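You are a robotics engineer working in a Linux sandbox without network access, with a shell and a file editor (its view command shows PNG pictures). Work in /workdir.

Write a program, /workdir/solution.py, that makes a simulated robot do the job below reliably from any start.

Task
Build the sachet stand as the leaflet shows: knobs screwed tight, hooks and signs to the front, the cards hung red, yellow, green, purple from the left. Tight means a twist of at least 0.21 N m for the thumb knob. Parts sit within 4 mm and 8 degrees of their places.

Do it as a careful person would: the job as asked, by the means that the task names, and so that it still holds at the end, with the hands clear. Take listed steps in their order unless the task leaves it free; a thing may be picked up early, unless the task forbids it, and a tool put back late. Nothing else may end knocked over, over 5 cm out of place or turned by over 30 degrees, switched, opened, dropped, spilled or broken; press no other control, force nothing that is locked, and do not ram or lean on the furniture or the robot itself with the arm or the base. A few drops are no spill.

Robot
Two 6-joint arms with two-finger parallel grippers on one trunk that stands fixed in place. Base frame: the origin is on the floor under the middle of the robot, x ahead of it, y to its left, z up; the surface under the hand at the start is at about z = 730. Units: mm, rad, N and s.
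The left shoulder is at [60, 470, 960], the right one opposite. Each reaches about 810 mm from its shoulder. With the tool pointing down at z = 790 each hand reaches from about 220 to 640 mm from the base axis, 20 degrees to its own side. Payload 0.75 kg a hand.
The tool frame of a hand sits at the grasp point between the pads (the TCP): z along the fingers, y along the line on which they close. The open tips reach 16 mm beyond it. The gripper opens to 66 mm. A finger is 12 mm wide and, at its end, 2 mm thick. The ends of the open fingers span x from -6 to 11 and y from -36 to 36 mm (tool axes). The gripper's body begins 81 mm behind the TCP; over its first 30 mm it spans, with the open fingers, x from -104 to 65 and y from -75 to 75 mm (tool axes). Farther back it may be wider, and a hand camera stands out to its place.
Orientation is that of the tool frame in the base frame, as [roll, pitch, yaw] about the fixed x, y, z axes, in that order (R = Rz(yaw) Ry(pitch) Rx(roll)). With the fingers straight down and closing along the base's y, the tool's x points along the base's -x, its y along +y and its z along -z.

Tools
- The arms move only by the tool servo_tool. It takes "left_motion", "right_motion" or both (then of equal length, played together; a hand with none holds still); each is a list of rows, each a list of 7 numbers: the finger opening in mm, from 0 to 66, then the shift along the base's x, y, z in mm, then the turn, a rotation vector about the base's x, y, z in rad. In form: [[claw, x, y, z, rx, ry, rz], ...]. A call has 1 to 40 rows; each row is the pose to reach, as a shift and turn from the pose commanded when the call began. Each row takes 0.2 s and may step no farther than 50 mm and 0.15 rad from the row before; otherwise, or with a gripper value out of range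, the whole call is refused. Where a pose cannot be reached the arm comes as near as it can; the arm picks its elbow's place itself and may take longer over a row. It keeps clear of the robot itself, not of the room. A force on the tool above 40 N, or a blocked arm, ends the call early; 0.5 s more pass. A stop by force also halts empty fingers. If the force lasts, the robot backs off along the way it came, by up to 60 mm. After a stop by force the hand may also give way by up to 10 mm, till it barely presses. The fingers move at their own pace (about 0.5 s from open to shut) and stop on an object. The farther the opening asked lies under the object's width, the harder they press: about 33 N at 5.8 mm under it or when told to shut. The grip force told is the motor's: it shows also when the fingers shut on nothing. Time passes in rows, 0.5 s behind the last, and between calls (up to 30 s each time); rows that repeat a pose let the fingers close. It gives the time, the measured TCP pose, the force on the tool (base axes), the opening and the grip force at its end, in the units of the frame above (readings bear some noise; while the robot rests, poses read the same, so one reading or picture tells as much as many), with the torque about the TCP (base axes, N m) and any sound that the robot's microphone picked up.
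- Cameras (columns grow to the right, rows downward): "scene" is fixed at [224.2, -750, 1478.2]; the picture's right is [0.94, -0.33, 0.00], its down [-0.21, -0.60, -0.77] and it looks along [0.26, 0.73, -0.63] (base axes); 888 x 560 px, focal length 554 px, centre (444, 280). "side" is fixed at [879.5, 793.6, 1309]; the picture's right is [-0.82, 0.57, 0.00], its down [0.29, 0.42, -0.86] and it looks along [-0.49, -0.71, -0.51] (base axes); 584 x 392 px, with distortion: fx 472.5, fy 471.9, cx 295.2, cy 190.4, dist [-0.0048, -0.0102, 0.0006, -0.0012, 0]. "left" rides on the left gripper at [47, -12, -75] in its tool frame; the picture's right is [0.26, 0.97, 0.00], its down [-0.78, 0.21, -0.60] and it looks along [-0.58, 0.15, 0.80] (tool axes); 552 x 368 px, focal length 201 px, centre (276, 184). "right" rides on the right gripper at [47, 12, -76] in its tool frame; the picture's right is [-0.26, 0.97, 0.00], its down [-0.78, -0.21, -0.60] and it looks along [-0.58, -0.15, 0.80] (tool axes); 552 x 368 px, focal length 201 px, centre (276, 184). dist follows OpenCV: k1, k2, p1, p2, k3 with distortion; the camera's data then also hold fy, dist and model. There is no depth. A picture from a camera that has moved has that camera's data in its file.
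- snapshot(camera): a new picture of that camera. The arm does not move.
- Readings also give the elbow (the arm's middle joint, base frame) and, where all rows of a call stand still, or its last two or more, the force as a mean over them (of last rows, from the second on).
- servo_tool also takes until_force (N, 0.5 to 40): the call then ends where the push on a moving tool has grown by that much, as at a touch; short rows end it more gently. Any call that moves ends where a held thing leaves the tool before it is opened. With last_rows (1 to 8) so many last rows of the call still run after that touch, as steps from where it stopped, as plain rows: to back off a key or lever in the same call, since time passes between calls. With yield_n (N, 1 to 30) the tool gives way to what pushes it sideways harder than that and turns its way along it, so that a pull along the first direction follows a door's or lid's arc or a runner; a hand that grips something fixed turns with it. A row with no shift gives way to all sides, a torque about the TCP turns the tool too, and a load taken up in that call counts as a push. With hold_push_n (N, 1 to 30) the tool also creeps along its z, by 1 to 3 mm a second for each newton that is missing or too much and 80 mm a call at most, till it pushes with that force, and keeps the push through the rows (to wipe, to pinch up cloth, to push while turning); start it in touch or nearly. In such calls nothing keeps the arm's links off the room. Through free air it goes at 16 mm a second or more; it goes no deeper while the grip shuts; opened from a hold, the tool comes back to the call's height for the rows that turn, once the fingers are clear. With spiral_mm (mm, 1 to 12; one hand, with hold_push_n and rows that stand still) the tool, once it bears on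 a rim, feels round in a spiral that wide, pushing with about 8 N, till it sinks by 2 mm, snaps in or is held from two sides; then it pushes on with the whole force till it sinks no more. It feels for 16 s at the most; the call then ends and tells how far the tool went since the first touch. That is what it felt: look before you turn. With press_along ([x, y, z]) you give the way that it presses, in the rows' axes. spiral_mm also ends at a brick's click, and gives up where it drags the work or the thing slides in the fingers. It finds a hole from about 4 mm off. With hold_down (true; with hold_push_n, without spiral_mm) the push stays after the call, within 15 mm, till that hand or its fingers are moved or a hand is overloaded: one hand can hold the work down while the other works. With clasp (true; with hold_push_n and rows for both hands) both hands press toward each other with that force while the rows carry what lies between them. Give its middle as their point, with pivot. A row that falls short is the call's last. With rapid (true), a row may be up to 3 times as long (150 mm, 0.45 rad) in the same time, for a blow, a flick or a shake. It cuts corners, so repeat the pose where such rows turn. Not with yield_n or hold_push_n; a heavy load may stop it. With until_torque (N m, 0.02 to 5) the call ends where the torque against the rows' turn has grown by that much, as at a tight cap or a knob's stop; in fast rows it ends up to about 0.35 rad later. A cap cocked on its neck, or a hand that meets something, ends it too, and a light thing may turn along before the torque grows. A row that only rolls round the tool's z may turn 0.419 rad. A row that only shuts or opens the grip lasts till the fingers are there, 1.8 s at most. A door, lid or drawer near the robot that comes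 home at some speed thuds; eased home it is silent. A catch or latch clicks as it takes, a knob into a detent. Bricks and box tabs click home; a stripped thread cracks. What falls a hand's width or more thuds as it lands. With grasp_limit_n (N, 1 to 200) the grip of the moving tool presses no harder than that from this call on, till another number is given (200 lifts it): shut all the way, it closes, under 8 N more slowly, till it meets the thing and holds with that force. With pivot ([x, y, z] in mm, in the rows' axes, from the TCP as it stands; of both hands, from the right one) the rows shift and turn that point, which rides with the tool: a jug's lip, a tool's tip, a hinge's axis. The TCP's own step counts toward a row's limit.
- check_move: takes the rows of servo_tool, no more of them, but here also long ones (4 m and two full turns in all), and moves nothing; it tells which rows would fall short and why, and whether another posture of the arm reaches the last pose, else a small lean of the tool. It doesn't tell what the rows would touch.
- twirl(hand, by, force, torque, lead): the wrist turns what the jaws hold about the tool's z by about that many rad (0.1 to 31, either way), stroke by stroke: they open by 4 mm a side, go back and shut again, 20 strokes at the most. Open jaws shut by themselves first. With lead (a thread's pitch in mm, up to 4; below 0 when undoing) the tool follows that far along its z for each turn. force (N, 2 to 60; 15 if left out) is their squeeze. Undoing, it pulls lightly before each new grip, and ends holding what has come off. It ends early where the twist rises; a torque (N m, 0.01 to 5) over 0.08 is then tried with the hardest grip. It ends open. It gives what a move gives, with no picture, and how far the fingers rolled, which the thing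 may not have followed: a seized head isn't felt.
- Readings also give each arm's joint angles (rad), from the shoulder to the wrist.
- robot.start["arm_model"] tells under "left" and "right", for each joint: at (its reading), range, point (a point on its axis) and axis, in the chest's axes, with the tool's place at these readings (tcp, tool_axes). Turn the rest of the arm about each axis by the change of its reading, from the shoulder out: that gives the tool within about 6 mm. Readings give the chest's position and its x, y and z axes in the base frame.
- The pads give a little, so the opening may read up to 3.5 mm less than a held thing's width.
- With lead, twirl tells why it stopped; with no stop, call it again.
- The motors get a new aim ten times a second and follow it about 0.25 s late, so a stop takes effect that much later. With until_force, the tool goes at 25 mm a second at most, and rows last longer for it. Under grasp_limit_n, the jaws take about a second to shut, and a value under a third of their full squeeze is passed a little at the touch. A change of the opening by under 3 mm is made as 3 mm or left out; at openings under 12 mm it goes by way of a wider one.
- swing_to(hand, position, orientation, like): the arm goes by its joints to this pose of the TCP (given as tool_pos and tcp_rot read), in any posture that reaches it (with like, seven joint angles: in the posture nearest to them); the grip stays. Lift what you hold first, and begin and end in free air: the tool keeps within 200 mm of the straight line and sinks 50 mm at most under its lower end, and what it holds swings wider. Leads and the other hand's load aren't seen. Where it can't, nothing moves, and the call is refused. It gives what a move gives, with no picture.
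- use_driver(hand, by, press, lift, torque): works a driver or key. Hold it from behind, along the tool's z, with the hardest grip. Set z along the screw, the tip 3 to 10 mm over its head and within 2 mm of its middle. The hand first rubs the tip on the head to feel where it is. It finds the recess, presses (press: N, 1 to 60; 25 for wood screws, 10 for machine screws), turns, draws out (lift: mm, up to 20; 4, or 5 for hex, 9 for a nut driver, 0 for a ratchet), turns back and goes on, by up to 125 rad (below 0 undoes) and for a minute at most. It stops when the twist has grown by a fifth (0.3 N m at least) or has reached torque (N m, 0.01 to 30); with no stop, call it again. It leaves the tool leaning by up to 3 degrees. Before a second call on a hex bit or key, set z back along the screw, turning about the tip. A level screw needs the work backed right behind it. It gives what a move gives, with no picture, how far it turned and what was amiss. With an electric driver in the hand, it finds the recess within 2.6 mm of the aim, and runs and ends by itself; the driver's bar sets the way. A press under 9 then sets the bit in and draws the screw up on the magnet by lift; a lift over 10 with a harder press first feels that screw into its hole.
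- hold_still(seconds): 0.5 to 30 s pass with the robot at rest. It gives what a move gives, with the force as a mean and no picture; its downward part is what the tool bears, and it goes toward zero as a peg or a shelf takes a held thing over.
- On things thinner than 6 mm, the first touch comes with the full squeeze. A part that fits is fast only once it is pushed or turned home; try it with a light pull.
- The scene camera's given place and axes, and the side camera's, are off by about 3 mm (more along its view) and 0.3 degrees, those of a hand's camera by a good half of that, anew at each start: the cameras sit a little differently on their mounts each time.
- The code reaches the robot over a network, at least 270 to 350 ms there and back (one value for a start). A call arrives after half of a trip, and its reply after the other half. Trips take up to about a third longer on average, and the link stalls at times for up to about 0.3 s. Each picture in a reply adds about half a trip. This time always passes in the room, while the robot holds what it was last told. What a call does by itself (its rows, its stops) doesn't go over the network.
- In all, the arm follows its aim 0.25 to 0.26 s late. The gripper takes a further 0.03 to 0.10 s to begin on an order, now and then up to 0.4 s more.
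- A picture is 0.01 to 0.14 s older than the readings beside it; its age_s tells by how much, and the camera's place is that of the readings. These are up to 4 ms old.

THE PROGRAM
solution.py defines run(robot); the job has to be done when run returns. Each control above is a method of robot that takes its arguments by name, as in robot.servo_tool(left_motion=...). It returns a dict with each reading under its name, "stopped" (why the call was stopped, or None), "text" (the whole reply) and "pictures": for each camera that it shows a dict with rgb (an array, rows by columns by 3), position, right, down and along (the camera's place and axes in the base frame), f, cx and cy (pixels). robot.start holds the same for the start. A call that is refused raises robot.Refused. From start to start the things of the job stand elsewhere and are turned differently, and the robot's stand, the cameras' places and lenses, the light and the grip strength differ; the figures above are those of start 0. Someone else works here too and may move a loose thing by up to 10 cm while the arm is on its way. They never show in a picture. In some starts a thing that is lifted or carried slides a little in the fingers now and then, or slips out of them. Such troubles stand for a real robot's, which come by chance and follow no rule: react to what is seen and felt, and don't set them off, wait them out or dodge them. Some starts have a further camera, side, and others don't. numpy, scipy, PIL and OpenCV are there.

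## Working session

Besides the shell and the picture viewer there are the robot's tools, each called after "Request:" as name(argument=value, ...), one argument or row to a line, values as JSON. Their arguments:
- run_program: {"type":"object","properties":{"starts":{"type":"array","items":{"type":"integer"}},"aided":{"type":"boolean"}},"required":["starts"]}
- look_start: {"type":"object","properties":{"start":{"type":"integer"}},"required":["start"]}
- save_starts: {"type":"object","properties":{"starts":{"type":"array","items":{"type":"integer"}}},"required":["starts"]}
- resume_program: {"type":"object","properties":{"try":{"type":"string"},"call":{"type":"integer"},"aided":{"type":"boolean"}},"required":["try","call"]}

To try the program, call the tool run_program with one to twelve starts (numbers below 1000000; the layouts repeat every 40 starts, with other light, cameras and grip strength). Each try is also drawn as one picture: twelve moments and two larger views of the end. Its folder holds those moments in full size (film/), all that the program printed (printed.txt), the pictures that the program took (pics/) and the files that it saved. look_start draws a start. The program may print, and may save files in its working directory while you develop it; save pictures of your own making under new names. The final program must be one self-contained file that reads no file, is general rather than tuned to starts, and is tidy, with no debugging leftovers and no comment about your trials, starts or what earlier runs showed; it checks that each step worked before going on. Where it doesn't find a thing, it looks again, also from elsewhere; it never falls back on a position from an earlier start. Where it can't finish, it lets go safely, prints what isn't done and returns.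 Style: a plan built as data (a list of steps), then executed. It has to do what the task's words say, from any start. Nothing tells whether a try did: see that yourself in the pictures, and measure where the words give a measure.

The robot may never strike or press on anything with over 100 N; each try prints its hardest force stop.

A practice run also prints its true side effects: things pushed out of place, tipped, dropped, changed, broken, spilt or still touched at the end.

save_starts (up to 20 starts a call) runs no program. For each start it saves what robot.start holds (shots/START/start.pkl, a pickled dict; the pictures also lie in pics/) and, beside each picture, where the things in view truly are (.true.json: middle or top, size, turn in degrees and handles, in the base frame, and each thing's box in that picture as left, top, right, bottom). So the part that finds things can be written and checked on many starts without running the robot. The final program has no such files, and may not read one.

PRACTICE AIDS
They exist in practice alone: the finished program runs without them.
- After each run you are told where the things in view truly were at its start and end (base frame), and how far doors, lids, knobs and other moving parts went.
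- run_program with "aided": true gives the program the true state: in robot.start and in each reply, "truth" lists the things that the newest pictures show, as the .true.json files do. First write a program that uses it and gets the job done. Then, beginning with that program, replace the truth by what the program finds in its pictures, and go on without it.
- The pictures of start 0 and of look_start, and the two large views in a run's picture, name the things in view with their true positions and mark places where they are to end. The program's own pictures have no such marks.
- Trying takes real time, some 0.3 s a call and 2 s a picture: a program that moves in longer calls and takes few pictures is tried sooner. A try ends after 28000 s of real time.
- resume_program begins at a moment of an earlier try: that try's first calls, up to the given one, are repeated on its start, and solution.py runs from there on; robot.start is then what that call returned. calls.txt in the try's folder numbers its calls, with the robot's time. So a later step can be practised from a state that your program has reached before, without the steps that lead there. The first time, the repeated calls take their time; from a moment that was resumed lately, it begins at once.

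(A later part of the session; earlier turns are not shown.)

```bash
cd /workdir; ls; wc -c src/*; cat G; cat dev/ed.py
```

```text
G
L
build.py
dev
mont.py
pics
runs
shots
solution.py
src
start0
summ.py
v
  2273 src/a_maths.py
  3357 src/b_kinematics.py
  6861 src/c_shape.py
  6315 src/d_parts.py
  5828 src/e_picture.py
 18210 src/f_estimate.py
  7977 src/g_arm.py
 14518 src/h_cell.py
 22435 src/i_find.py
  3342 src/j_hands.py
 11424 src/k_foot.py
 11542 src/l_seat.py
  5466 src/m_ways.py
  2116 src/n_bar.py
  3141 src/o_knobs.py
  2612 src/p_cards.py
  7882 src/z_job.py
135299 total
#!/bin/bash
# G run start [from-call] [lines]: log without looks
awk -v f=${3:-0} '{c=$1; gsub(/\[/,"",c); if (c+0>=f || $0 !~ /^\[/) print}' /workdir/runs/$(printf %03d $1)_start$2/log.txt | grep -v "  look \|  roll \|  found \|  way \|  held \|  decide " | head -${4:-60} | cut -c1-${5:-170}
def sub(f,a,b,n=1):
    f=f if '/' in f else __import__('glob').glob(f'/workdir/src/{f}_*.py')[0]
    s=open(f).read(); assert a in s,(f,a); open(f,'w').write(s.replace(a,b,n))
def cut(f,a,b,new):
    f=f if '/' in f else __import__('glob').glob(f'/workdir/src/{f}_*.py')[0]
    s=open(f).read(); i=s.index(a); j=s.index(b,i) if b else len(s); open(f,'w').write(s[:i]+new+s[j:])
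```

```bash
cd /workdir; cat src/a_maths.py src/b_kinematics.py src/c_shape.py src/d_parts.py
```

```text
"""Builds the sachet stand with both arms, guided by the hand cameras."""
from collections import namedtuple
from contextlib import suppress
from dataclasses import dataclass, field, replace
from itertools import product, takewhile
from operator import itemgetter

import cv2
import numpy as np
from scipy.sparse.csgraph import dijkstra
from scipy.spatial.transform import Rotation

rad, deg, norm = np.radians, np.degrees, np.linalg.norm
X, Y, Z = np.eye(3)
HANDS = ("left", "right")
OTHER = {"left": "right", "right": "left"}
TABLE = 730.0


# ---------------------------------------------------------------- rigid motions

def pose(p=(0, 0, 0), R=None):
    T = np.eye(4)
    T[:3, 3] = p
    if R is not None:
        T[:3, :3] = R
    return T


def skew(w):
    return np.array([[0, -w[2], w[1]], [w[2], 0, -w[0]], [-w[1], w[0], 0.0]])


def turn(w):
    angle = norm(w)
    if angle < 1e-12:
        return np.eye(3)
    K = skew(np.asarray(w) / angle)
    return np.eye(3) + np.sin(angle) * K + (1 - np.cos(angle)) * K @ K


def Rx(a):
    c, s = np.cos(a), np.sin(a)
    return np.array([[1, 0, 0], [0, c, -s], [0, s, c]])


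def Ry(a):
    c, s = np.cos(a), np.sin(a)
    return np.array([[c, 0, s], [0, 1, 0], [-s, 0, c]])


def Rz(a):
    c, s = np.cos(a), np.sin(a)
    return np.array([[c, -s, 0], [s, c, 0], [0, 0, 1]])


def rotvec(R):
    return Rotation.from_matrix(R).as_rotvec()


def inv(T):
    return pose(-T[:3, :3].T @ T[:3, 3], T[:3, :3].T)


def apply(T, points):
    return np.asarray(points, float) @ T[:3, :3].T + T[:3, 3]


def adjoint(T):
    A = np.zeros((6, 6))
    A[:3, :3] = A[3:, 3:] = T[:3, :3]
    A[:3, 3:] = skew(T[:3, 3]) @ T[:3, :3]
    return A


def unit(v):
    return np.asarray(v, float) / (norm(v, axis=-1, keepdims=True) + 1e-12)


def wrap(a):
    return (a + np.pi) % (2 * np.pi) - np.pi


def yaw_of(T):
    return np.arctan2(T[1, 0], T[0, 0])


def flat(x, y, z, yaw):
    return pose((x, y, z), Rz(yaw))


def shifted(T, d):
    return pose(T[:3, 3] + d, T[:3, :3])


def difference(A, B):
    """The shift and the turn, in base axes, that take pose A to pose B."""
    return B[:3, 3] - A[:3, 3], rotvec(B[:3, :3] @ A[:3, :3].T)


def angle_between(a, b):
    return deg(np.arccos(np.clip(unit(a) @ unit(b), -1, 1)))


# ---------------------------------------------------------------- the arms' build

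SIDE = {"left": -1, "right": 1}
LOWEST = np.array([-3.054, -1.815, 0.25, -3.054, 0.15, -3.054])
HIGHEST = np.array([3.054, 1.222, 3.107, 3.054, 2.199, 3.054])
UPPER_ARM, FOREARM, HAND = np.array([59.55, 0, 300]), 300.0, 199.7
DOWN = np.diag([-1.0, 1, -1])


def shoulder(hand):
    return np.array([60, -470.0 * SIDE[hand], 960])


def links(hand, q):
    """The poses of the upper arm, the forearm and the tool, then a point on each joint's axis and that axis."""
    s, base = SIDE[hand], shoulder(hand)
    waist = Rz(s * q[0])
    upper = waist @ Ry(q[1])
    elbow = base + upper @ UPPER_ARM
    fore = upper @ Ry(q[2])
    wrist = elbow + FOREARM * fore[:, 2]
    rolled = fore @ Rz(s * q[3])
    bent = rolled @ Ry(q[4])
    tool = pose(wrist + HAND * bent[:, 2], bent @ Rz(s * q[5]))
    axes = np.array([s * Z, waist[:, 1], waist[:, 1], s * fore[:, 2], rolled[:, 1], s * bent[:, 2]])
    return pose(base, upper), pose(elbow, fore), tool, np.array([base, base, elbow, wrist, wrist, wrist]), axes


def forward(hand, q):
    return links(hand, q)[2]


def jacobian(hand, q, point):
    """How each joint shifts a point (base frame) that rides on the tool, and how it turns the tool."""
    pivots, axes = links(hand, q)[3:]
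    return np.vstack([np.cross(axes, point - pivots).T, axes.T])


def inverse(hand, T):
    """The joint angles for a tool pose, elbow up; the arm is left straight where the pose lies too far."""
    s, w = SIDE[hand], T[:3, 3] - HAND * T[:3, 2] - shoulder(hand)
    upper, kink = norm(UPPER_ARM), np.arctan2(UPPER_ARM[0], UPPER_ARM[2])
    cosine = (w @ w - upper ** 2 - FOREARM ** 2) / (2 * upper * FOREARM)
    fold = np.arccos(max(cosine, -1)) if cosine < 1 else 1 - cosine
    q1, q3 = np.arctan2(w[1], w[0]), fold + kink
    q2 = np.arctan2(np.hypot(w[0], w[1]), w[2]) - np.arctan2(FOREARM * np.sin(fold), upper + FOREARM * np.cos(fold)) - kink
    M = (Rz(q1) @ Ry(q2 + q3)).T @ T[:3, :3]
    return np.array([s * q1, q2, q3, s * np.arctan2(M[1, 2], M[0, 2]), np.arccos(np.clip(M[2, 2], -1, 1)),
                     s * np.arctan2(M[2, 1], -M[2, 0])])


def within_reach(hand, T, reach=592.0):
    """The pose itself, or one that is as much nearer the shoulder as the arm's length asks."""
    w = T[:3, 3] - HAND * T[:3, 2] - shoulder(hand)
    return shifted(T, min(np.sqrt(max(reach ** 2 - w[2] ** 2, 0)) - norm(w[:2]), 0) * unit(w * [1, 1, 0]))


def joint_room(q):
    """How far the nearest joint is from its limit."""
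    return min((q - LOWEST).min(), (HIGHEST - q).min())


def gravity_load(hand, q):
    """The arm's own weight on each joint, as a share of the most that it can be."""
    _, _, tool, pivots, axes = links(hand, q)
    middles = np.array([(pivots[1] + pivots[2]) / 2, (pivots[2] + pivots[3]) / 2, (pivots[3] + tool[:3, 3]) / 2])
    borne = np.array([[0, 0, 0], [1, 1, 1], [0, 1, 1], [0, 0, 1], [0, 0, 1], [0, 0, 0]])
    levers = borne @ middles - borne.sum(1)[:, None] * pivots
    return (levers[:, 0] * axes[:, 1] - levers[:, 1] * axes[:, 0]) / [1, 1300, 550, 100, 100, 1]


def leaning(point, toward=0.0, tilt=0.0, roll=0.0):
    """A tool pose whose fingers lean from straight down toward an azimuth, rolled about their own axis."""
    return pose(point, Rz(toward) @ Ry(-tilt) @ DOWN @ Rz(roll))


# ---------------------------------------------------------------- shapes

MATERIALS = ("any", "blue", "wood", "dark", "white", "red", "yellow", "green", "purple", "steel")


def boxes_from(extents):
    """Boxes from their ranges along x, y and z. A box is five rows: its middle, its three axes and its half sizes."""
    extents = np.asarray(extents, float)
    axes = np.tile(np.eye(3), (len(extents), 1, 1))
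    return np.concatenate([extents.mean(2)[:, None], axes, np.abs(np.diff(extents)).transpose(0, 2, 1) / 2], 1)


def placed(T, boxes):
    return np.concatenate([apply(T, boxes[:, :1]), boxes[:, 1:4] @ T[:3, :3].T, boxes[:, 4:]], 1)


def corners(boxes):
    signs = np.array([[x, y, z] for x in (-1, 1) for y in (-1, 1) for z in (-1, 1)])
    return boxes[:, :1] + (signs * boxes[:, 4:]) @ boxes[:, 1:4]


def separation(ours, theirs, enough=40.0):
    """For each of our boxes, about how far it is from the nearest of theirs; below zero where they overlap."""
    spans = [(np.abs(b[:, 1:4]) * b[:, 4, :, None]).sum(1) for b in (ours, theirs)]
    apart = (np.abs(ours[:, None, 0] - theirs[None, :, 0]) - spans[0][:, None] - spans[1][None]).max(2)
    i, j = np.nonzero(apart < enough)
    a, b = ours[i], theirs[j]
    crossed = np.cross(a[:, 1:4, None], b[:, None, 1:4]).reshape(-1, 9, 3)
    lengths = norm(crossed, axis=2, keepdims=True)
    axes = np.concatenate([a[:, 1:4], b[:, 1:4], crossed / np.maximum(lengths, 1e-6)], 1).transpose(0, 2, 1)
    gaps = np.abs((a[:, :1] - b[:, :1]) @ axes) - a[:, 4:] @ np.abs(a[:, 1:4] @ axes) - b[:, 4:] @ np.abs(b[:, 1:4] @ axes)
    gaps[:, 0, 6:][lengths[..., 0] < 1e-3] = -np.inf
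    out = np.full(len(ours), enough)
    np.minimum.at(out, i, gaps[:, 0].max(1))
    return out


class Shape:
    """A rigid thing: convex solids, which hide what lies behind them, and edges to look for."""

    def __init__(self):
        self.solids, self.boxes, self.parts = [], np.zeros((0, 5, 3)), []
        self.cache, self.spots = None, np.zeros((0, 7))

    def paint(self, points, normal, material):
        """Spots that show a material to whoever faces them; with no normal, to all sides."""
        rest = np.tile(np.r_[normal, MATERIALS.index(material)], (len(points), 1))
        self.spots = np.vstack([self.spots, np.c_[points, rest]])
        return self

    def edge(self, a, b, face1, face2, material, radius=0.0, weight=1.0):
        """The faces are given as vectors from the edge across them; a radius makes it a rod's outline."""
        a, b = np.asarray(a, float), np.asarray(b, float)
        length = norm(b - a)
        trim = min(0.7, length / 8) if length > 4 else 0.0
        count = max(1, round(length - 2 * trim))
        along = trim + (np.arange(count) + 0.5) / count * (length - 2 * trim)
        points = a + np.outer(along / length, b - a)
        rest = np.r_[(b - a) / length, face1, face2, MATERIALS.index(material), radius, weight, len(self.parts)]
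        self.parts.append(np.hstack([points, np.tile(rest, (count, 1))]))
        return self

    def prism(self, outline, low, high, material, T=np.eye(4), weight=1.0, skip=""):
        """A convex, anticlockwise outline drawn out along z; skip names edges to leave out: b(ottom), t(op), s(ide)."""
        outline = np.asarray(outline, float)
        count, middle, R = len(outline), outline.mean(0), T[:3, :3]
        rise = R[:, 2] * (high - low)
        bottom = apply(T, np.c_[outline, np.full(count, low)])
        normals, offsets = [R[:, 2], -R[:, 2]], [R[:, 2] @ (bottom[0] + rise), -R[:, 2] @ bottom[0]]
        for i in range(count):
            a, b = bottom[i], bottom[(i + 1) % count]
            out = unit(np.cross(b - a, R[:, 2]))
            normals.append(out)
            offsets.append(out @ a)
            across = 2 * out * (out @ (apply(T, np.r_[middle, low]) - a))
            if material and "b" not in skip:
                self.edge(a, b, rise, across, material, weight=weight)
            if material and "t" not in skip:
                self.edge(a + rise, b + rise, -rise, across, material, weight=weight)
            if material and "s" not in skip:
                self.edge(a, a + rise, b - a, bottom[i - 1] - a, material, weight=weight)
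        self.solids.append((np.array(normals), np.array(offsets)))
        extent = np.c_[np.c_[outline.min(0), outline.max(0)].T, [low, high]].T
        self.boxes = np.concatenate([self.boxes, placed(T, boxes_from([extent]))])
        return self

    def box(self, middle, size, material, **options):
        (x, y, z), (w, d, h) = middle, np.asarray(size) / 2
        return self.prism(rectangle(x, y, 2 * w, 2 * d), z - h, z + h, material, **options)

    def loop(self, outline, z, material, T=np.eye(4), inside=True, weight=1.0):
        """The rim of a hole or of a printed patch; the material lies inside it or around it."""
        points = apply(T, np.c_[outline, np.full(len(outline), z)])
        for a, b in zip(points, np.roll(points, -1, 0)):
            across = unit(np.cross(T[:3, 2], b - a))
            across = across * (across @ (points.mean(0) - a)) * (2 if inside else -2)
            self.edge(a, b, across, across, material, weight=weight)
        return self

    def rod(self, a, b, radius, material="any", weight=1.0, solid=True):
        for side in (radius, -radius):
            self.edge(a, b, np.zeros(3), np.zeros(3), material, side, weight)
        if solid:
            axis = unit(np.subtract(b, a))
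            side = unit(np.cross(axis, X if abs(axis[0]) < 0.9 else Y))
            T = pose(a, np.c_[side, np.cross(axis, side), axis])
            self.prism(ring(0, 0, radius, 6), 0, norm(np.subtract(b, a)), None, T)
        return self

    def turned_to(self, eye):
        """The spots that face an eye in the shape's frame."""
        normals = self.spots[:, 3:6]
        return self.spots[(unit(eye - self.spots[:, :3]) * normals).sum(1) >= 0.3 * norm(normals, axis=1)]

    @property
    def samples(self):
        if self.cache is None:
            self.cache = np.vstack(self.parts)
        return self.cache


def rectangle(x, y, width, depth):
    return np.array([[-1, -1], [1, -1], [1, 1], [-1, 1]]) * [width / 2, depth / 2] + [x, y]


def ring(x, y, radius, count=16, phase=0.0):
    a = phase + np.arange(count) * 2 * np.pi / count
    return np.c_[x + radius * np.cos(a), y + radius * np.sin(a)]


def hidden(eye, points, solids, skin=0.25):
    """Which points the solids hide from the eye; all in one frame."""
    out = np.zeros(len(points), bool)
    rays = points - eye
    for normals, offsets in solids:
        gap = offsets - skin - normals @ eye
        rate = rays @ normals.T
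        t = gap / np.where(np.abs(rate) < 1e-9, 1e-9, rate)
        enter = np.where(rate < 0, t, 0).max(1)
        leave = np.where(rate >= 0, t, 1).min(1)
        out |= enter < leave
    return out


# ---------------------------------------------------------------- the things of the job; each one's front faces its own -y

UPRIGHT = pose(R=Rx(np.pi / 2))
SOCKETS = [(-135, 30), (135, 30)]
PLATE_TOP, SOCKET_TOP, HOLDER_TOP, HOLDER_Y = 6.0, 50.0, 18.5, -47.0
POST_LENGTH, STUD_TOP, BAR_THICKNESS = 200.0, 226.0, 14.0
HOOK_HOLES, HOOK_Y, SLOT_Y = (-93, -31, 31, 93), -7.0, 10.0
WIRE = np.array([[0, -7, 10], [0, -54, 10.3], [0, -68.5, 15.5]])
CARD_HOLE = np.array([[-8, 122], [8, 122], [8, 132.3], [0, 140.6], [-8, 132.3]])
COLOURS = ("red", "yellow", "green", "purple")


def lattice(xs, ys, zs):
    return np.array([(x, y, z) for x in xs for y in ys for z in zs], float)


def foot_shape():
    shape = Shape().box((0, 0, PLATE_TOP / 2), (304, 124, PLATE_TOP), "blue")
    shape.paint(lattice((-135, -70, 70, 135), (-45, -5), [PLATE_TOP]), Z, "blue").paint(lattice((-60, 0, 60), [45], [PLATE_TOP]), Z, "blue")
    shape.paint(lattice((-30, 0, 30), [HOLDER_Y], [HOLDER_TOP]), Z, "dark")
    for x, y in SOCKETS:
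        shape.prism(rectangle(x, y, 31, 31), PLATE_TOP, SOCKET_TOP, "blue", skip="b", weight=0.5)
        shape.loop(rectangle(x, y, 21, 21), SOCKET_TOP, "any", inside=False, weight=0.5)
    shape.prism(rectangle(0, HOLDER_Y, 89, 18), PLATE_TOP, HOLDER_TOP, "dark")
    return shape.loop(rectangle(0, HOLDER_Y, 71, 5), HOLDER_TOP, "dark", weight=0.4)


def bar_shape():
    shape = Shape().box((0, 0, BAR_THICKNESS / 2), (298, 34, BAR_THICKNESS), "any")
    shape.paint(lattice((-114, -62, 0, 62, 114), [-5], [BAR_THICKNESS]), Z, "white").paint(lattice((-112, 112), [9], [BAR_THICKNESS]), Z, "white")
    shape.paint(lattice((-90, -30, 30, 90), [-17], [7]), -Y, "red")
    for x, _ in SOCKETS:
        shape.loop(ring(x, 0, 4.6), BAR_THICKNESS, "white", inside=False)
    for x in HOOK_HOLES:
        shape.loop(rectangle(x, HOOK_Y, 8.3, 8.3), BAR_THICKNESS, "white", inside=False)
    shape.loop(rectangle(0, SLOT_Y, 150.8, 4.6), BAR_THICKNESS, "white", inside=False)
    return shape.loop(rectangle(0, 7, 220, 6), 17, "red", UPRIGHT)


def post_shape():
    shape = Shape().box((0, 0, POST_LENGTH / 2), (20, 20, POST_LENGTH), "any")
    for side in (X, Y, -X, -Y):
        shape.paint(lattice([0], [0], (20, 60, 100, 140, 180)) + 10 * side, side, "steel")
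    return shape.rod((0, 0, POST_LENGTH), (0, 0, STUD_TOP), 4).loop(ring(0, 0, 3.8, 10), STUD_TOP, "any")


def hook_shape():
    shape = Shape().box((0, 0, 9), (14, 14, 18), "dark").box((0, 0, -6), (7, 7, 12), "any", weight=0.5)
    shape.rod(WIRE[0], WIRE[1], 2).rod(WIRE[1], WIRE[2], 2).paint(np.linspace((0, -16, 10), WIRE[1], 5), 0 * Z, "steel")
    shape.paint(lattice((-3, 3), (-3, 3), [18]), Z, "dark")
    for side in (X, Y, -X):
        shape.paint(lattice([0], [0], (5, 13)) + 7 * side, side, "dark")
    return shape.edge(WIRE[2] - 1.5 * X, WIRE[2] + 1.5 * X, 9 * Y, 9 * Y, "any")


def knob_shape():
    shape = Shape().prism(ring(0, 0, 15, 8, np.pi / 8), 4.5, 16, "dark").prism(ring(0, 0, 8, 8), 0, 4.5, None)
    shape.paint(np.c_[ring(0, 0, 3, 4), [16] * 4], Z, "red").paint(np.c_[ring(0, 0, 11, 6), [16] * 6], Z, "dark")
    return shape.loop(ring(0, 0, 7), 16, "red")


def card_shape(colour):
    shape = Shape().box((0, 0, 75), (42, 1.5, 150), colour)
    for side in (Y, -Y):
        shape.paint(lattice((-14, 14), [0], (45, 75, 105, 120, 140)) + 0.75 * side, side, colour)
    return shape.loop(CARD_HOLE, 0, colour, UPRIGHT, inside=False)


def sign_shape(width, height):
    return Shape().box((0, 0, height / 2), (width, 4, height), "any")


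def tray_shape(middle, racks):
    shape = Shape().box((*middle, 4), (260, 300, 8), "wood")
    shape.paint(lattice((-115, -40, 40, 115), (-135, -60, 60, 135), [8]) + (*middle, 0), Z, "wood")
    for x, y, width, depth, top in racks:
        shape.prism(rectangle(x, y, width, depth), 8, top, "wood", skip="b", weight=0.35)
    return shape


SHAPES = {
    "edge": Shape().edge(-450 * Y, 450 * Y, 50 * X, 50 * X, "any"),
    "foot": foot_shape(), "bar": bar_shape(), "plate": sign_shape(70, 52), "header": sign_shape(150, 62),
    "left tray": tray_shape((15, -110), [(0, 0, 108.5, 38, 43), (44, -155, 174, 26, 22)]),
    "right tray": tray_shape((0, 20), [(0, 125, 253, 27, 38), (0, 0, 169, 22, 22), (0, -90, 88.5, 22, 22)]),
    **{f"post {i}": post_shape() for i in (1, 2)}, **{f"knob {i}": knob_shape() for i in (1, 2)},
    **{f"hook {i}": hook_shape() for i in (1, 2, 3, 4)}, **{f"{c} card": card_shape(c) for c in COLOURS}}


# ---------------------------------------------------------------- the room that an arm takes

FINGER = [((-3, 9), (0, 3), (2, 16)), ((-9, 12), (0, 8), (-16, 2)), ((-16, 17), (1, 15), (-36, -16)),
          ((-23, 31), (3, 24), (-62, -36)), ((-22, 22), (3, 25), (-80, -62))]
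FINGER_OUTLINES = [
    [(-3, 0, 16), (10, 0, 16), (-3, 3, 16), (10, 3, 16), (-24, 4, -56), (-24, 22, -56), (19, 4, -40), (20, 20, -40),
     (21, 24, -62), (21, 4, -62)],
    [(x, y, z) for x, z in [(18, -40), (27, -46), (31, -52), (31.5, -57), (28, -61), (20, -62)] for y in (4, 23)],
    [(x, y, z) for x in (-22, 21.5) for y in (4, 25) for z in (-58, -78)]]
FINGER_EDGES = [((9.7, 2.2, 12.8), (17.7, 16.6, -24.9), (-8, -2, -2)), ((8, -0.4, 15), (-1, -0.6, 14.4), (0, 2, -10)),
                ((-2, -0.1, 9.4), (-18.9, 4.3, -39.6), (8, 3, 0))]
GRIPPER_BODY = boxes_from([((-22, 22), (-75, 75), (-102, -80)), ((20, 66), (-25, 25), (-102, -73)),
                           ((-105, -20), (-24, 24), (-138, -98)), ((-45, 38), (-32, 32), (-225, -102))])
UPPER_ARM_BOXES = boxes_from([((-30, 30), (-40, 40), (0, 300)), ((-30, 90), (-40, 40), (270, 335))])
FOREARM_BOXES = boxes_from([((-30, 30), (-35, 35), (0, 300))])
TRUNK_FRONT = 178.0
BEAM = Shape().prism(rectangle(TRUNK_FRONT - 219, 0, 438, 1220), 780, 834, None)
TRUNK = np.concatenate([BEAM.boxes, boxes_from([((-240, -170), (-35, 35), (834, 1700))])])


def gripper_boxes(gap):
    fingers = [(x, [s * (gap / 2 + v) for v in y], z) for s in (-1, 1) for x, y, z in FINGER]
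    return np.concatenate([boxes_from(fingers), GRIPPER_BODY])


def fingers_shape(gap):
    shape = Shape()
    for mirror in ([1, -1, 1], [1, 1, 1]):
        for a, b, face in np.array(FINGER_EDGES):
            shape.edge((a + gap / 2 * Y) * mirror, (b + gap / 2 * Y) * mirror, face * mirror, face * mirror, "dark")
    return shape
```

```bash
cd /workdir; cat src/e_picture.py src/f_estimate.py
```

```text
# ---------------------------------------------------------------- pictures

DIRECTIONS = 12


def ramp(x, low, high):
    return np.clip((x - low) / (high - low), 0, 1)


def grey_level(rgb):
    """The colour that the neutral, well lit parts of a picture have."""
    pixels = cv2.blur(rgb, (5, 5))[::3, ::3].reshape(-1, 3).astype(float) + 1
    bright = pixels.mean(1)
    pixels = pixels[(bright > np.percentile(bright, 55)) & (bright < np.percentile(bright, 96))]
    cast = np.zeros(2)
    for limit in (0.22, 0.12, 0.08):
        tint = np.log(pixels[:, [0, 2]] / pixels[:, [1]])
        near = norm(tint - cast, axis=1) < limit
        if near.sum() > 50:
            cast = np.median(tint[near], 0)
    return np.exp([cast[0], 0, cast[1]]) * np.percentile(pixels[:, 1], 70)


class Picture:
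    """One picture, with its colours told apart and its edges at hand."""

    def __init__(self, name, data, grey):
        self.name, self.f = name, data["f"]
        self.centre = np.array([data["cx"], data["cy"]]) - 0.5
        rgb = np.ascontiguousarray(data["rgb"][..., :3])
        if "dist" in data:
            given = np.array([[data["f"], 0, self.centre[0]], [0, data.get("fy", self.f), self.centre[1]], [0, 0, 1]])
            plain = np.array([[self.f, 0, self.centre[0]], [0, self.f, self.centre[1]], [0, 0, 1]])
            rgb = cv2.undistort(rgb, given, np.array(data["dist"], float), None, plain)
        self.rgb = rgb
        self.size = np.array(rgb.shape[1::-1])
        self.colour = (rgb / grey).astype(np.float32)
        self.tone = cv2.GaussianBlur((self.colour + 0.12) ** 0.6, (0, 0), 0.6)
        self.blocked = np.zeros(rgb.shape[:2], np.uint8)
        self.maps, self.distances, self.edges = {}, {}, None
        grain = np.abs(self.tone[2:, 2:] - self.tone[:-2, 2:])[::3, ::3]
        self.noise = max(float(np.percentile(norm(grain, axis=2), 45)), 0.006)

    def project(self, points):
        """Points in the camera's frame to pixels."""
        return points[..., :2] / np.maximum(points[..., 2:], 1.0) * self.f + self.centre

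    def rays(self, pixels):
        pixels = np.asarray(pixels, float)
        return np.concatenate([(pixels - self.centre) / self.f, np.ones_like(pixels[..., :1])], -1)

    def material(self, name):
        """How much each pixel looks like that material, from 0 to 1."""
        if name not in self.maps:
            if "tints" not in self.maps:
                soft = np.log(cv2.GaussianBlur(self.colour, (0, 0), 0.9) + 0.05)
                light = cv2.GaussianBlur(self.colour.max(2), (0, 0), 0.7)
                self.maps["tints"] = soft[..., 0] - soft[..., 1], soft[..., 2] - soft[..., 1], light
            r, b, light = self.maps["tints"]
            self.maps[name] = {
                "any": lambda: np.ones_like(r),
                "blue": lambda: ramp(b - r, 0.15, 0.3) * ramp(-r, 0.02, 0.09) * ramp(b, 0.04, 0.11),
                "wood": lambda: ramp(r - b, 0.2, 0.36) * ramp(r, 0.02, 0.08) * ramp(-r, -0.5, -0.38)
                * ramp(-b, 0.05, 0.15) * ramp(b, -0.95, -0.7),
                "dark": lambda: ramp(-light, -0.68, -0.48) * ramp(-np.abs(r - b), -0.55, -0.3),
                "white": lambda: ramp(light, 0.6, 0.95) * ramp(-np.abs(r - b), -0.3, -0.15),
                "red": lambda: ramp(r, 0.27, 0.42) * ramp(r + b, 0.05, 0.2) * ramp(-b, -0.18, -0.06),
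                "yellow": lambda: ramp(-b, 0.35, 0.5) * ramp(-b - 2.4 * r, -0.05, 0.1) * ramp(r, -0.1, 0),
                "green": lambda: ramp(-r, 0.04, 0.13) * ramp(-b, 0.08, 0.2),
                "purple": lambda: ramp(r, 0.04, 0.12) * ramp(b, 0.03, 0.12),
                "steel": lambda: ramp(light, 0.3, 0.5) * ramp(-np.abs(r - b), -0.36, -0.2),
            }[name]().astype(np.float32)
        return self.maps[name]

    def edge_distance(self, material, direction):
        """The distance to the nearest edge that has the material on the side of that direction."""
        if self.edges is None:
            soft = cv2.GaussianBlur(self.tone, (0, 0), 0.7)
            gx, gy = (cv2.Sobel(soft, cv2.CV_32F, *order, scale=1000 / 4) for order in ((1, 0), (0, 1)))
            level = 1000 * (0.022 + 1.1 * self.noise)
            rows, cols = np.nonzero(cv2.Canny(gx.astype(np.int16), gy.astype(np.int16), 0.6 * level, level, L2gradient=True))
            gx, gy = gx[rows, cols], gy[rows, cols]
            self.edges = rows, cols, 0.5 * np.arctan2(2 * (gx * gy).sum(1), (gx * gx - gy * gy).sum(1))
        key = material, direction % (DIRECTIONS // 2) if material == "any" else direction
        if key not in self.distances:
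            rows, cols, angles = self.edges
            a = direction * 2 * np.pi / DIRECTIONS
            keep = (np.abs(np.cos(angles - a)) > 0.9) & (self.blocked[rows, cols] == 0)
            pixels, step = np.c_[cols, rows][keep], np.array([np.cos(a), np.sin(a)])
            if material != "any" and len(pixels):
                near = self.material(material)
                pixels = pixels[np.maximum(sample(near, pixels + 1.5 * step), sample(near, pixels + 3 * step)) > 0.4]
            free = np.ones(self.blocked.shape, np.uint8)
            free[pixels[:, 1], pixels[:, 0]] = 0
            self.distances[key] = (np.minimum(cv2.distanceTransform(free, cv2.DIST_L2, 3), 63) * 4).astype(np.uint8)
        return self.distances[key]


def sample(image, pixels):
    """The image at these (column, row) places, interpolated."""
    pixels = np.asarray(pixels, np.float32)
    count = pixels[..., 0].size
    padded = np.zeros((-(-count // 1000) * 1000 or 1000, 2), np.float32)
    padded[:count] = pixels.reshape(-1, 2)
    values = cv2.remap(image, padded.reshape(-1, 1000, 2), None, cv2.INTER_LINEAR, borderMode=cv2.BORDER_REPLICATE)
    return values.reshape(len(padded), -1)[:count].reshape(pixels.shape[:-1] + image.shape[2:])


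# ---------------------------------------------------------------- the estimate of where everything is

def spread(shift, tilt, lift=None, spin=None):
    """Standard deviations of a pose (mm and degrees): along and about x and y, then along and about z."""
    lift, spin = shift if lift is None else lift, tilt if spin is None else spin
    return np.array([shift, shift, lift, rad(tilt), rad(tilt), rad(spin)])


@dataclass
class Frame:
    parent: str
    columns: slice
    base: np.ndarray
    shape: Shape = None
    shown: bool = True


@dataclass
class Sighting:
    """The edge samples of one thing that a picture can show."""
    name: str
    points: np.ndarray
    tangents: np.ndarray
    sides: np.ndarray
    outline: np.ndarray
    materials: np.ndarray
    weights: np.ndarray
    edges: np.ndarray

    def only(self, index):
        return Sighting(self.name, *(column[index] for column in list(vars(self).values())[1:]))


def facing(picture, name, shape, T):
    """A shape's edge samples, three pixels apart, that stand out when it has this pose in the camera's frame."""
    S = shape.samples
    points, tangents = apply(T, S[:, :3]), S[:, 3:6] @ T[:3, :3].T
    bulge = unit(np.cross(tangents, points)) * S[:, 13:14]
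    points = points + bulge
    pixels = picture.project(points)
    along = picture.project(points + tangents) - pixels
    normals = unit(along[:, ::-1] * [1, -1])
    widths = [((picture.project(points + 0.02 * (S[:, k:k + 3] @ T[:3, :3].T - 2 * bulge)) - pixels) * normals).sum(1) * 50
              for k in (6, 9)]
    narrow, wide = np.sort(np.abs(widths), 0)
    outline = (widths[0] * widths[1] > 0) | (narrow < 0.3)
    keep = np.diff(np.floor(np.cumsum(np.minimum(norm(along, axis=1) / 3, 1))), prepend=0) > 0
    return Sighting(name, apply(inv(T), points), S[:, 3:6], np.sign(widths[0] + widths[1]), outline, S[:, 12].astype(int),
                    S[:, 14], S[:, 15].astype(int)).only(keep & np.where(outline, wide > 1.0, narrow > 3.0))


def edge_numbers(sightings):
    return np.unique(np.concatenate([1000 * i + s.edges for i, s in enumerate(sightings)]), return_inverse=True)[1]


def edge_bias(picture, depth):
    """The variance in pixels of the error that all samples of one edge share."""
    return 0.3 ** 2 + (0.22 * picture.f / depth) ** 2


@dataclass
class Fit:
    """What a picture says: the correction, what remains unsure, and the share of each thing's edges that was found."""
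    step: np.ndarray = None
    shrink: np.ndarray = None
    surprise: float = 0.0
    support: dict = field(default_factory=dict)
    counts: dict = field(default_factory=dict)

    @property
    def share(self):
        return sum(self.support[n] * c for n, c in self.counts.items()) / max(1, sum(self.counts.values()))

    @property
    def merit(self):
        return self.share - 0.002 * self.surprise ** 2


class Estimate:
    """A tree of frames with one joint covariance, corrected by fitting the things' edges to pictures."""

    def __init__(self):
        self.frames, self.arms = {}, {}
        self.P = np.zeros((0, 0))
        self.random = np.random.default_rng(0)

    def grow(self, sigma):
        n = len(self.P)
        self.P = np.pad(self.P, (0, len(sigma)))
        self.P[n:, n:] = np.diag(np.square(sigma))
        return slice(n, n + len(sigma))

    def put(self, name, parent, base, sigma, shape=None):
        """Sets a frame down afresh, forgetting what was known about it."""
        if name not in self.frames:
            self.frames[name] = Frame(parent, self.grow(sigma), base.copy(), shape)
            return
        frame = self.frames[name]
        frame.parent, frame.base, frame.shape, frame.shown = parent, base.copy(), shape or frame.shape, True
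        self.P[frame.columns] = self.P[:, frame.columns] = 0
        self.loosen(name, sigma)

    def loosen(self, name, sigma, about=np.eye(4)):
        """Adds doubt about a frame, given in the axes of another pose in that frame."""
        c, A = self.frames[name].columns, adjoint(about)
        self.P[c, c] += A @ np.diag(np.square(sigma)) @ A.T

    def pose(self, name, step=None):
        if name is None:
            return np.eye(4)
        if name in self.arms:
            return self.arms[name].true_pose(step)
        frame = self.frames[name]
        T = self.pose(frame.parent, step) @ frame.base
        return T if step is None else T @ pose(step[frame.columns][:3], turn(step[frame.columns][3:]))

    def relative(self, name, to):
        return inv(self.pose(to)) @ self.pose(name)

    def twists(self, name):
        """How each unknown moves a frame, as twists in the base frame."""
        S = np.zeros((6, len(self.P)))
        while name is not None:
            if name in self.arms:
                S[:, self.arms[name].columns] = self.arms[name].twists()
                break
            S[:, self.frames[name].columns] = adjoint(self.pose(name))
            name = self.frames[name].parent
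        return S

    def doubt(self, name, to, at=(0, 0, 0)):
        """The covariance of a frame's point and turn against another frame, in base axes."""
        A = adjoint(pose(-apply(self.pose(name), at))) @ (self.twists(name) - self.twists(to))
        return A @ self.P @ A.T

    def attach(self, name, parent):
        """From now on the frame rides on another parent."""
        frame = self.frames[name]
        A = np.eye(len(self.P))
        A[frame.columns] = adjoint(inv(self.pose(name))) @ (self.twists(name) - self.twists(parent))
        frame.base, frame.parent = self.relative(name, parent), parent
        self.P = A @ self.P @ A.T

    def ride(self, name, camera):
        """A thing that was just found in a picture shares that camera's doubt, but for its height and its tilt."""
        c, A = self.frames[name].columns, np.eye(len(self.P))
        T, eye, S = self.pose(name), self.pose(camera)[:3, 3], self.twists(camera)
        move, ray = S[:3] + np.cross(S[3:].T, T[:3, 3]).T, T[:3, 3] - eye
        level = np.vstack([move - np.outer(ray / ray[2], move[2]), np.outer(Z, S[5])])
        A[c] += adjoint(pose(R=T[:3, :3].T)) @ level
        self.P = A @ self.P @ A.T

    def save(self):
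        return self.P.copy(), {n: replace(f) for n, f in self.frames.items()}, [arm.errors.copy() for arm in self.arms.values()]

    def restore(self, saved):
        self.P, self.frames = saved[0].copy(), {n: replace(f) for n, f in saved[1].items()}
        for arm, errors in zip(self.arms.values(), saved[2]):
            arm.errors = errors.copy()

    def accept(self, fit):
        for frame in self.frames.values():
            frame.base = frame.base @ pose(fit.step[frame.columns][:3], turn(fit.step[frame.columns][3:]))
        for arm in self.arms.values():
            arm.errors += fit.step[arm.columns]
        self.P = self.P - fit.shrink
        self.P = (self.P + self.P.T) / 2

    def observe(self, A, misfit, sigma):
        """Takes in a direct measurement: A times the unknowns equals the misfit."""
        gain = self.P @ A.T @ np.linalg.inv(A @ self.P @ A.T + np.diag(np.square(sigma)))
        self.accept(Fit(gain @ misfit, gain @ A @ self.P))

    def visible(self, picture, name, points, step=None, skin=0.25):
        """Which of a thing's points lie in the picture, hidden neither by an arm nor by a thing; and their pixels."""
        eye = self.pose(picture.name, step)
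        points = apply(inv(eye) @ self.pose(name, step), points)
        pixels = picture.project(points)
        index = np.flatnonzero((points[:, 2] > 12) & np.all((pixels > 4) & (pixels < picture.size - 5), 1))
        cells = np.round(pixels[index]).astype(int)
        index = index[picture.blocked[cells[:, 1], cells[:, 0]] == 0]
        index = index[~hidden(eye[:3, 3], apply(eye, points[index]), BEAM.solids)]
        for other, frame in self.frames.items():
            if frame.shape and frame.shown and frame.shape.solids and len(index):
                back = inv(self.pose(other, step)) @ eye
                index = index[~hidden(back[:3, 3], apply(back, points[index]), frame.shape.solids, skin)]
        return index, pixels[index]

    def sighting(self, picture, name, step=None):
        s = facing(picture, name, self.frames[name].shape, inv(self.pose(picture.name, step)) @ self.pose(name, step))
        return s.only(self.visible(picture, name, s.points, step)[0])

    def likeness(self, picture, name, step=None):
        """For each of a thing's spots that the picture shows, how much it has the colour that it should."""
        spots = self.frames[name].shape.turned_to((inv(self.pose(name, step)) @ self.pose(picture.name, step))[:3, 3])
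        index, pixels = self.visible(picture, name, spots[:, :3], step, 2.1)
        return np.array([sample(picture.material(MATERIALS[int(m)]), pixel[None])[0] for m, pixel in zip(spots[index, 6], pixels)])

    def project(self, picture, sightings, step, moves):
        """Pixels, inward normals, depths and the pixels' derivatives for all samples."""
        eye, out = inv(self.pose(picture.name, step)), []
        for s in sightings:
            T = eye @ self.pose(s.name, step)
            p = apply(T, s.points)
            pixels = picture.project(p)
            normals = unit((picture.project(p + s.tangents @ T[:3, :3].T) - pixels)[:, ::-1] * [1, -1]) * s.sides[:, None]
            move = moves[s.name]
            dp = move[:3] + np.cross(move[3:].T, p[:, None, :]).transpose(0, 2, 1)
            depth = np.maximum(p[:, 2], 5)[:, None, None]
            out.append((pixels, normals, depth.ravel(), picture.f / depth * (dp[:, :2] - p[:, :2, None] / depth * dp[:, 2:])))
        return [np.concatenate(column) for column in zip(*out)]

    def fit(self, picture, names, effort=1.0):
        """Searches the picture, as widely as the doubt asks, for the things' edges. Changes nothing."""
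        sightings = [s for s in (self.sighting(picture, n) for n in names) if len(s.points)]
        if sum(len(s.points) for s in sightings) < 8:
            return Fit(np.zeros(len(self.P)), 0 * self.P, 0.0, dict.fromkeys(names, 0.0), dict.fromkeys(names, 0))
        own, back = self.twists(picture.name), adjoint(inv(self.pose(picture.name)))
        A = {n: back @ (self.twists(n) - own) for n in names}
        stack = np.vstack([a * np.repeat([1, 100], 3)[:, None] for a in A.values()])
        values, vectors = np.linalg.eigh(stack @ self.P @ stack.T)
        gain = self.P @ stack.T @ (vectors[:, values > 1e-4] / np.sqrt(values[values > 1e-4]))
        moves = {n: a @ gain for n, a in A.items()}
        guesses = self.search(picture, sightings, gain, moves, effort)
        fits = [self.refine(picture, names, gain, moves, z) for z in guesses]
        return max(fits, key=lambda fit: fit.merit)

    def forecast(self, picture, names):
        """The covariance that a picture would leave if it showed the things' edges where they are expected."""
        sightings, back = [self.sighting(picture, n) for n in names], adjoint(inv(self.pose(picture.name)))
        moves = {n: back @ (self.twists(n) - self.twists(picture.name)) for n in names}
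        _, normals, depth, J = self.project(picture, sightings, None, moves)
        J, edge = np.einsum("ni,nik->nk", normals, J), edge_numbers(sightings)
        trust = np.concatenate([s.weights * np.where(s.outline, 1, 0.3) for s in sightings])
        w = trust / (1 + edge_bias(picture, depth) * np.bincount(edge, minlength=1)[edge])
        return np.linalg.solve(np.eye(len(self.P)) + self.P @ (J.T * w) @ J, self.P)

    def search(self, picture, sightings, gain, moves, effort):
        """A coarse search by distance to like edges; gives the best few distinct guesses."""
        size = gain.shape[1]
        pixels, normals, _, J = self.project(picture, sightings, None, moves)
        materials = np.concatenate([s.materials for s in sightings])
        weights = np.concatenate([s.weights * np.where(s.outline, 1, 0.4) for s in sightings])
        some = self.random.permutation(len(pixels))[:260]
        pixels, normals, J, materials, weights = (a[some] for a in (pixels, normals, J, materials, weights))
        across = np.einsum("ni,nik->nk", normals, J)
        values, axes = np.linalg.eigh(across.T @ across / len(some))
        reach = np.sqrt(np.maximum(values, 0))
        if size == 0 or reach.max() < 0.8:
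            return [np.zeros(size)]
        axes, reach = axes[:, reach > 0.25], reach[reach > 0.25]
        bins = np.round(np.arctan2(normals[:, 1], normals[:, 0]) * DIRECTIONS / (2 * np.pi)).astype(int) % DIRECTIONS
        keys, layer = np.unique(np.c_[materials, bins], axis=0, return_inverse=True)
        layers = np.stack([picture.edge_distance(MATERIALS[m], b) for m, b in keys])
        layers = np.pad(np.where(picture.blocked > 0, 254, np.minimum(layers, 250)), ((0, 0), (1, 1), (1, 1)), constant_values=254)
        (width, height), layer = picture.size + 2, layer.ravel()
        slopes = (J @ axes).astype(np.float32)

        def score(zs, scale):
            z = zs.astype(np.float32)
            u = np.clip(pixels[:, 0] + 1.5 + z @ slopes[:, 0].T, 0, width - 1).astype(np.int32)
            v = np.clip(pixels[:, 1] + 1.5 + z @ slopes[:, 1].T, 0, height - 1).astype(np.int32)
            table = np.exp(-0.5 * (np.arange(256) / 4 / scale) ** 2).astype(np.float32)
            table[254] = 0.25
            return table[layers.ravel()[(layer * height + v) * width + u]] @ weights / weights.sum() - 0.004 * (zs ** 2).sum(1)

        def leaders(zs, scores, apart, most):
            chosen, order = [], np.argsort(-scores)[:400]
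            while len(order) and len(chosen) < most:
                chosen.append(order[0])
                order = order[norm((zs[order] - zs[order[0]]) * reach, axis=1) > apart]
            return zs[chosen], scores[chosen]

        scale = float(np.clip(norm(reach) / 3.5, 1.5, 9))
        count = int(effort * np.clip(150 * np.prod(np.maximum(1.6 * reach / scale, 1)), 300, 5000))
        zs = np.vstack([np.zeros(len(reach)), 1.35 * self.random.standard_normal((count, len(reach)))])
        zs, scores = leaders(zs, score(zs, scale), scale, 24)
        while True:
            for shrink in (0.9, 0.5):
                jumps = self.random.standard_normal((len(zs), 36, len(reach))) * np.minimum(shrink * scale / reach, 0.7)
                jumps[:, 0] = 0
                tries = zs[:, None] + jumps
                scores = score(tries.reshape(-1, len(reach)), scale).reshape(len(zs), -1)
                zs, scores = tries[np.arange(len(zs)), scores.argmax(1)], scores.max(1)
            if scale <= 1.5:
                break
            zs, scores = leaders(zs, scores, 0.7 * scale, max(8, len(zs) * 2 // 3))
            scale = max(1.5, scale * 0.62)
        zs, scores = leaders(zs, scores, 2.0, 3)
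        return [axes @ z for z, s in zip(zs, scores) if s > scores[0] - 0.08]

    @staticmethod
    def match(picture, pixels, normals, materials, scale):
        """For each sample, the offset along its normal to the likeliest edge, and how clear that edge is."""
        span = int(2 * min(2.5 * scale, 8)) + 3
        offsets = np.arange(-span - 2, span + 3) / 2
        line = pixels[:, None] + offsets[:, None] * normals[:, None]
        sideways = (normals[:, ::-1] * [1, -1])[:, None]
        tones = sum(sample(picture.tone, line + k * sideways) for k in (-2.2, -0.75, 0.75, 2.2)) / 4
        strength = norm(tones[:, 3:-1] - tones[:, 1:-3], axis=2) + norm(tones[:, 4:] - tones[:, :-4], axis=2) / 2
        offsets, line = offsets[2:-2], line[:, 2:-2]
        likeness = np.ones_like(strength)
        for m in set(materials) - {0}:
            rows = materials == m
            near = picture.material(MATERIALS[m])
            likeness[rows] = np.maximum(*(sample(near, line[rows] + k * normals[rows, None]) for k in (1.5, 3.0)))
        before, peak, after = strength[:, :-2], strength[:, 1:-1], strength[:, 2:]
        clear = ramp(peak, 0.008 + 0.55 * picture.noise, 0.03 + 1.6 * picture.noise) * (0.3 + 0.7 * likeness[:, 1:-1])
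        clear *= (peak >= before) & (peak > after)
        merit = clear * np.sqrt(peak) * np.exp(-0.5 * (offsets[1:-1] / (1.3 * scale)) ** 2)
        best = np.arange(len(pixels)), merit.argmax(1)
        curve = np.minimum(before[best] - 2 * peak[best] + after[best], -1e-9)
        return offsets[1:-1][best[1]] + np.clip(0.25 * (before[best] - after[best]) / curve, -0.25, 0.25), clear[best]

    def refine(self, picture, names, gain, moves, z):
        """Gauss-Newton on the edges found near the guess."""
        size = len(z)
        sightings = [self.sighting(picture, n, gain @ z) for n in names]
        counts = {s.name: len(s.points) for s in sightings}
        if sum(counts.values()) < 8:
            return Fit(0 * gain @ z, 0 * self.P, 0.0, dict.fromkeys(names, 0.0), counts)
        materials, trust = (np.concatenate([getattr(s, k) for s in sightings]) for k in ("materials", "weights"))
        owner = np.repeat(np.arange(len(names)), list(counts.values()))
        edge = edge_numbers(sightings)
        for scale in (2.5, 1.8, 1.3, 1.0, 0.9):
            pixels, normals, depth, J = self.project(picture, sightings, gain @ z, moves)
            offsets, clear = self.match(picture, pixels, normals, materials, scale)
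            J = np.einsum("ni,nik->nk", normals, J)
            bias = edge_bias(picture, depth)
            width = np.sqrt((0.8 * scale) ** 2 + bias)
            change = np.zeros(size)
            for _ in range(3):
                rest = offsets - J @ change
                good = clear / (1 + (rest / width) ** 2) ** 2
                w = trust * good / (0.5 ** 2 + 0.5 * bias * np.bincount(edge, good)[edge])
                H = np.eye(size) + (J * w[:, None]).T @ J
                change = np.linalg.solve(H, J.T @ (w * offsets) - z)
            z = z + change
        found = (np.abs(offsets - J @ change) < 1.2 * width) * np.minimum(1.5 * clear, 1)
        support = {n: float(found[owner == i] @ trust[owner == i] / max(trust[owner == i].sum(), 1e-9)) for i, n in enumerate(names)}
        return Fit(gain @ z, gain @ (np.eye(size) - np.linalg.inv(H)) @ gain.T, float(norm(z)), support, counts)
```

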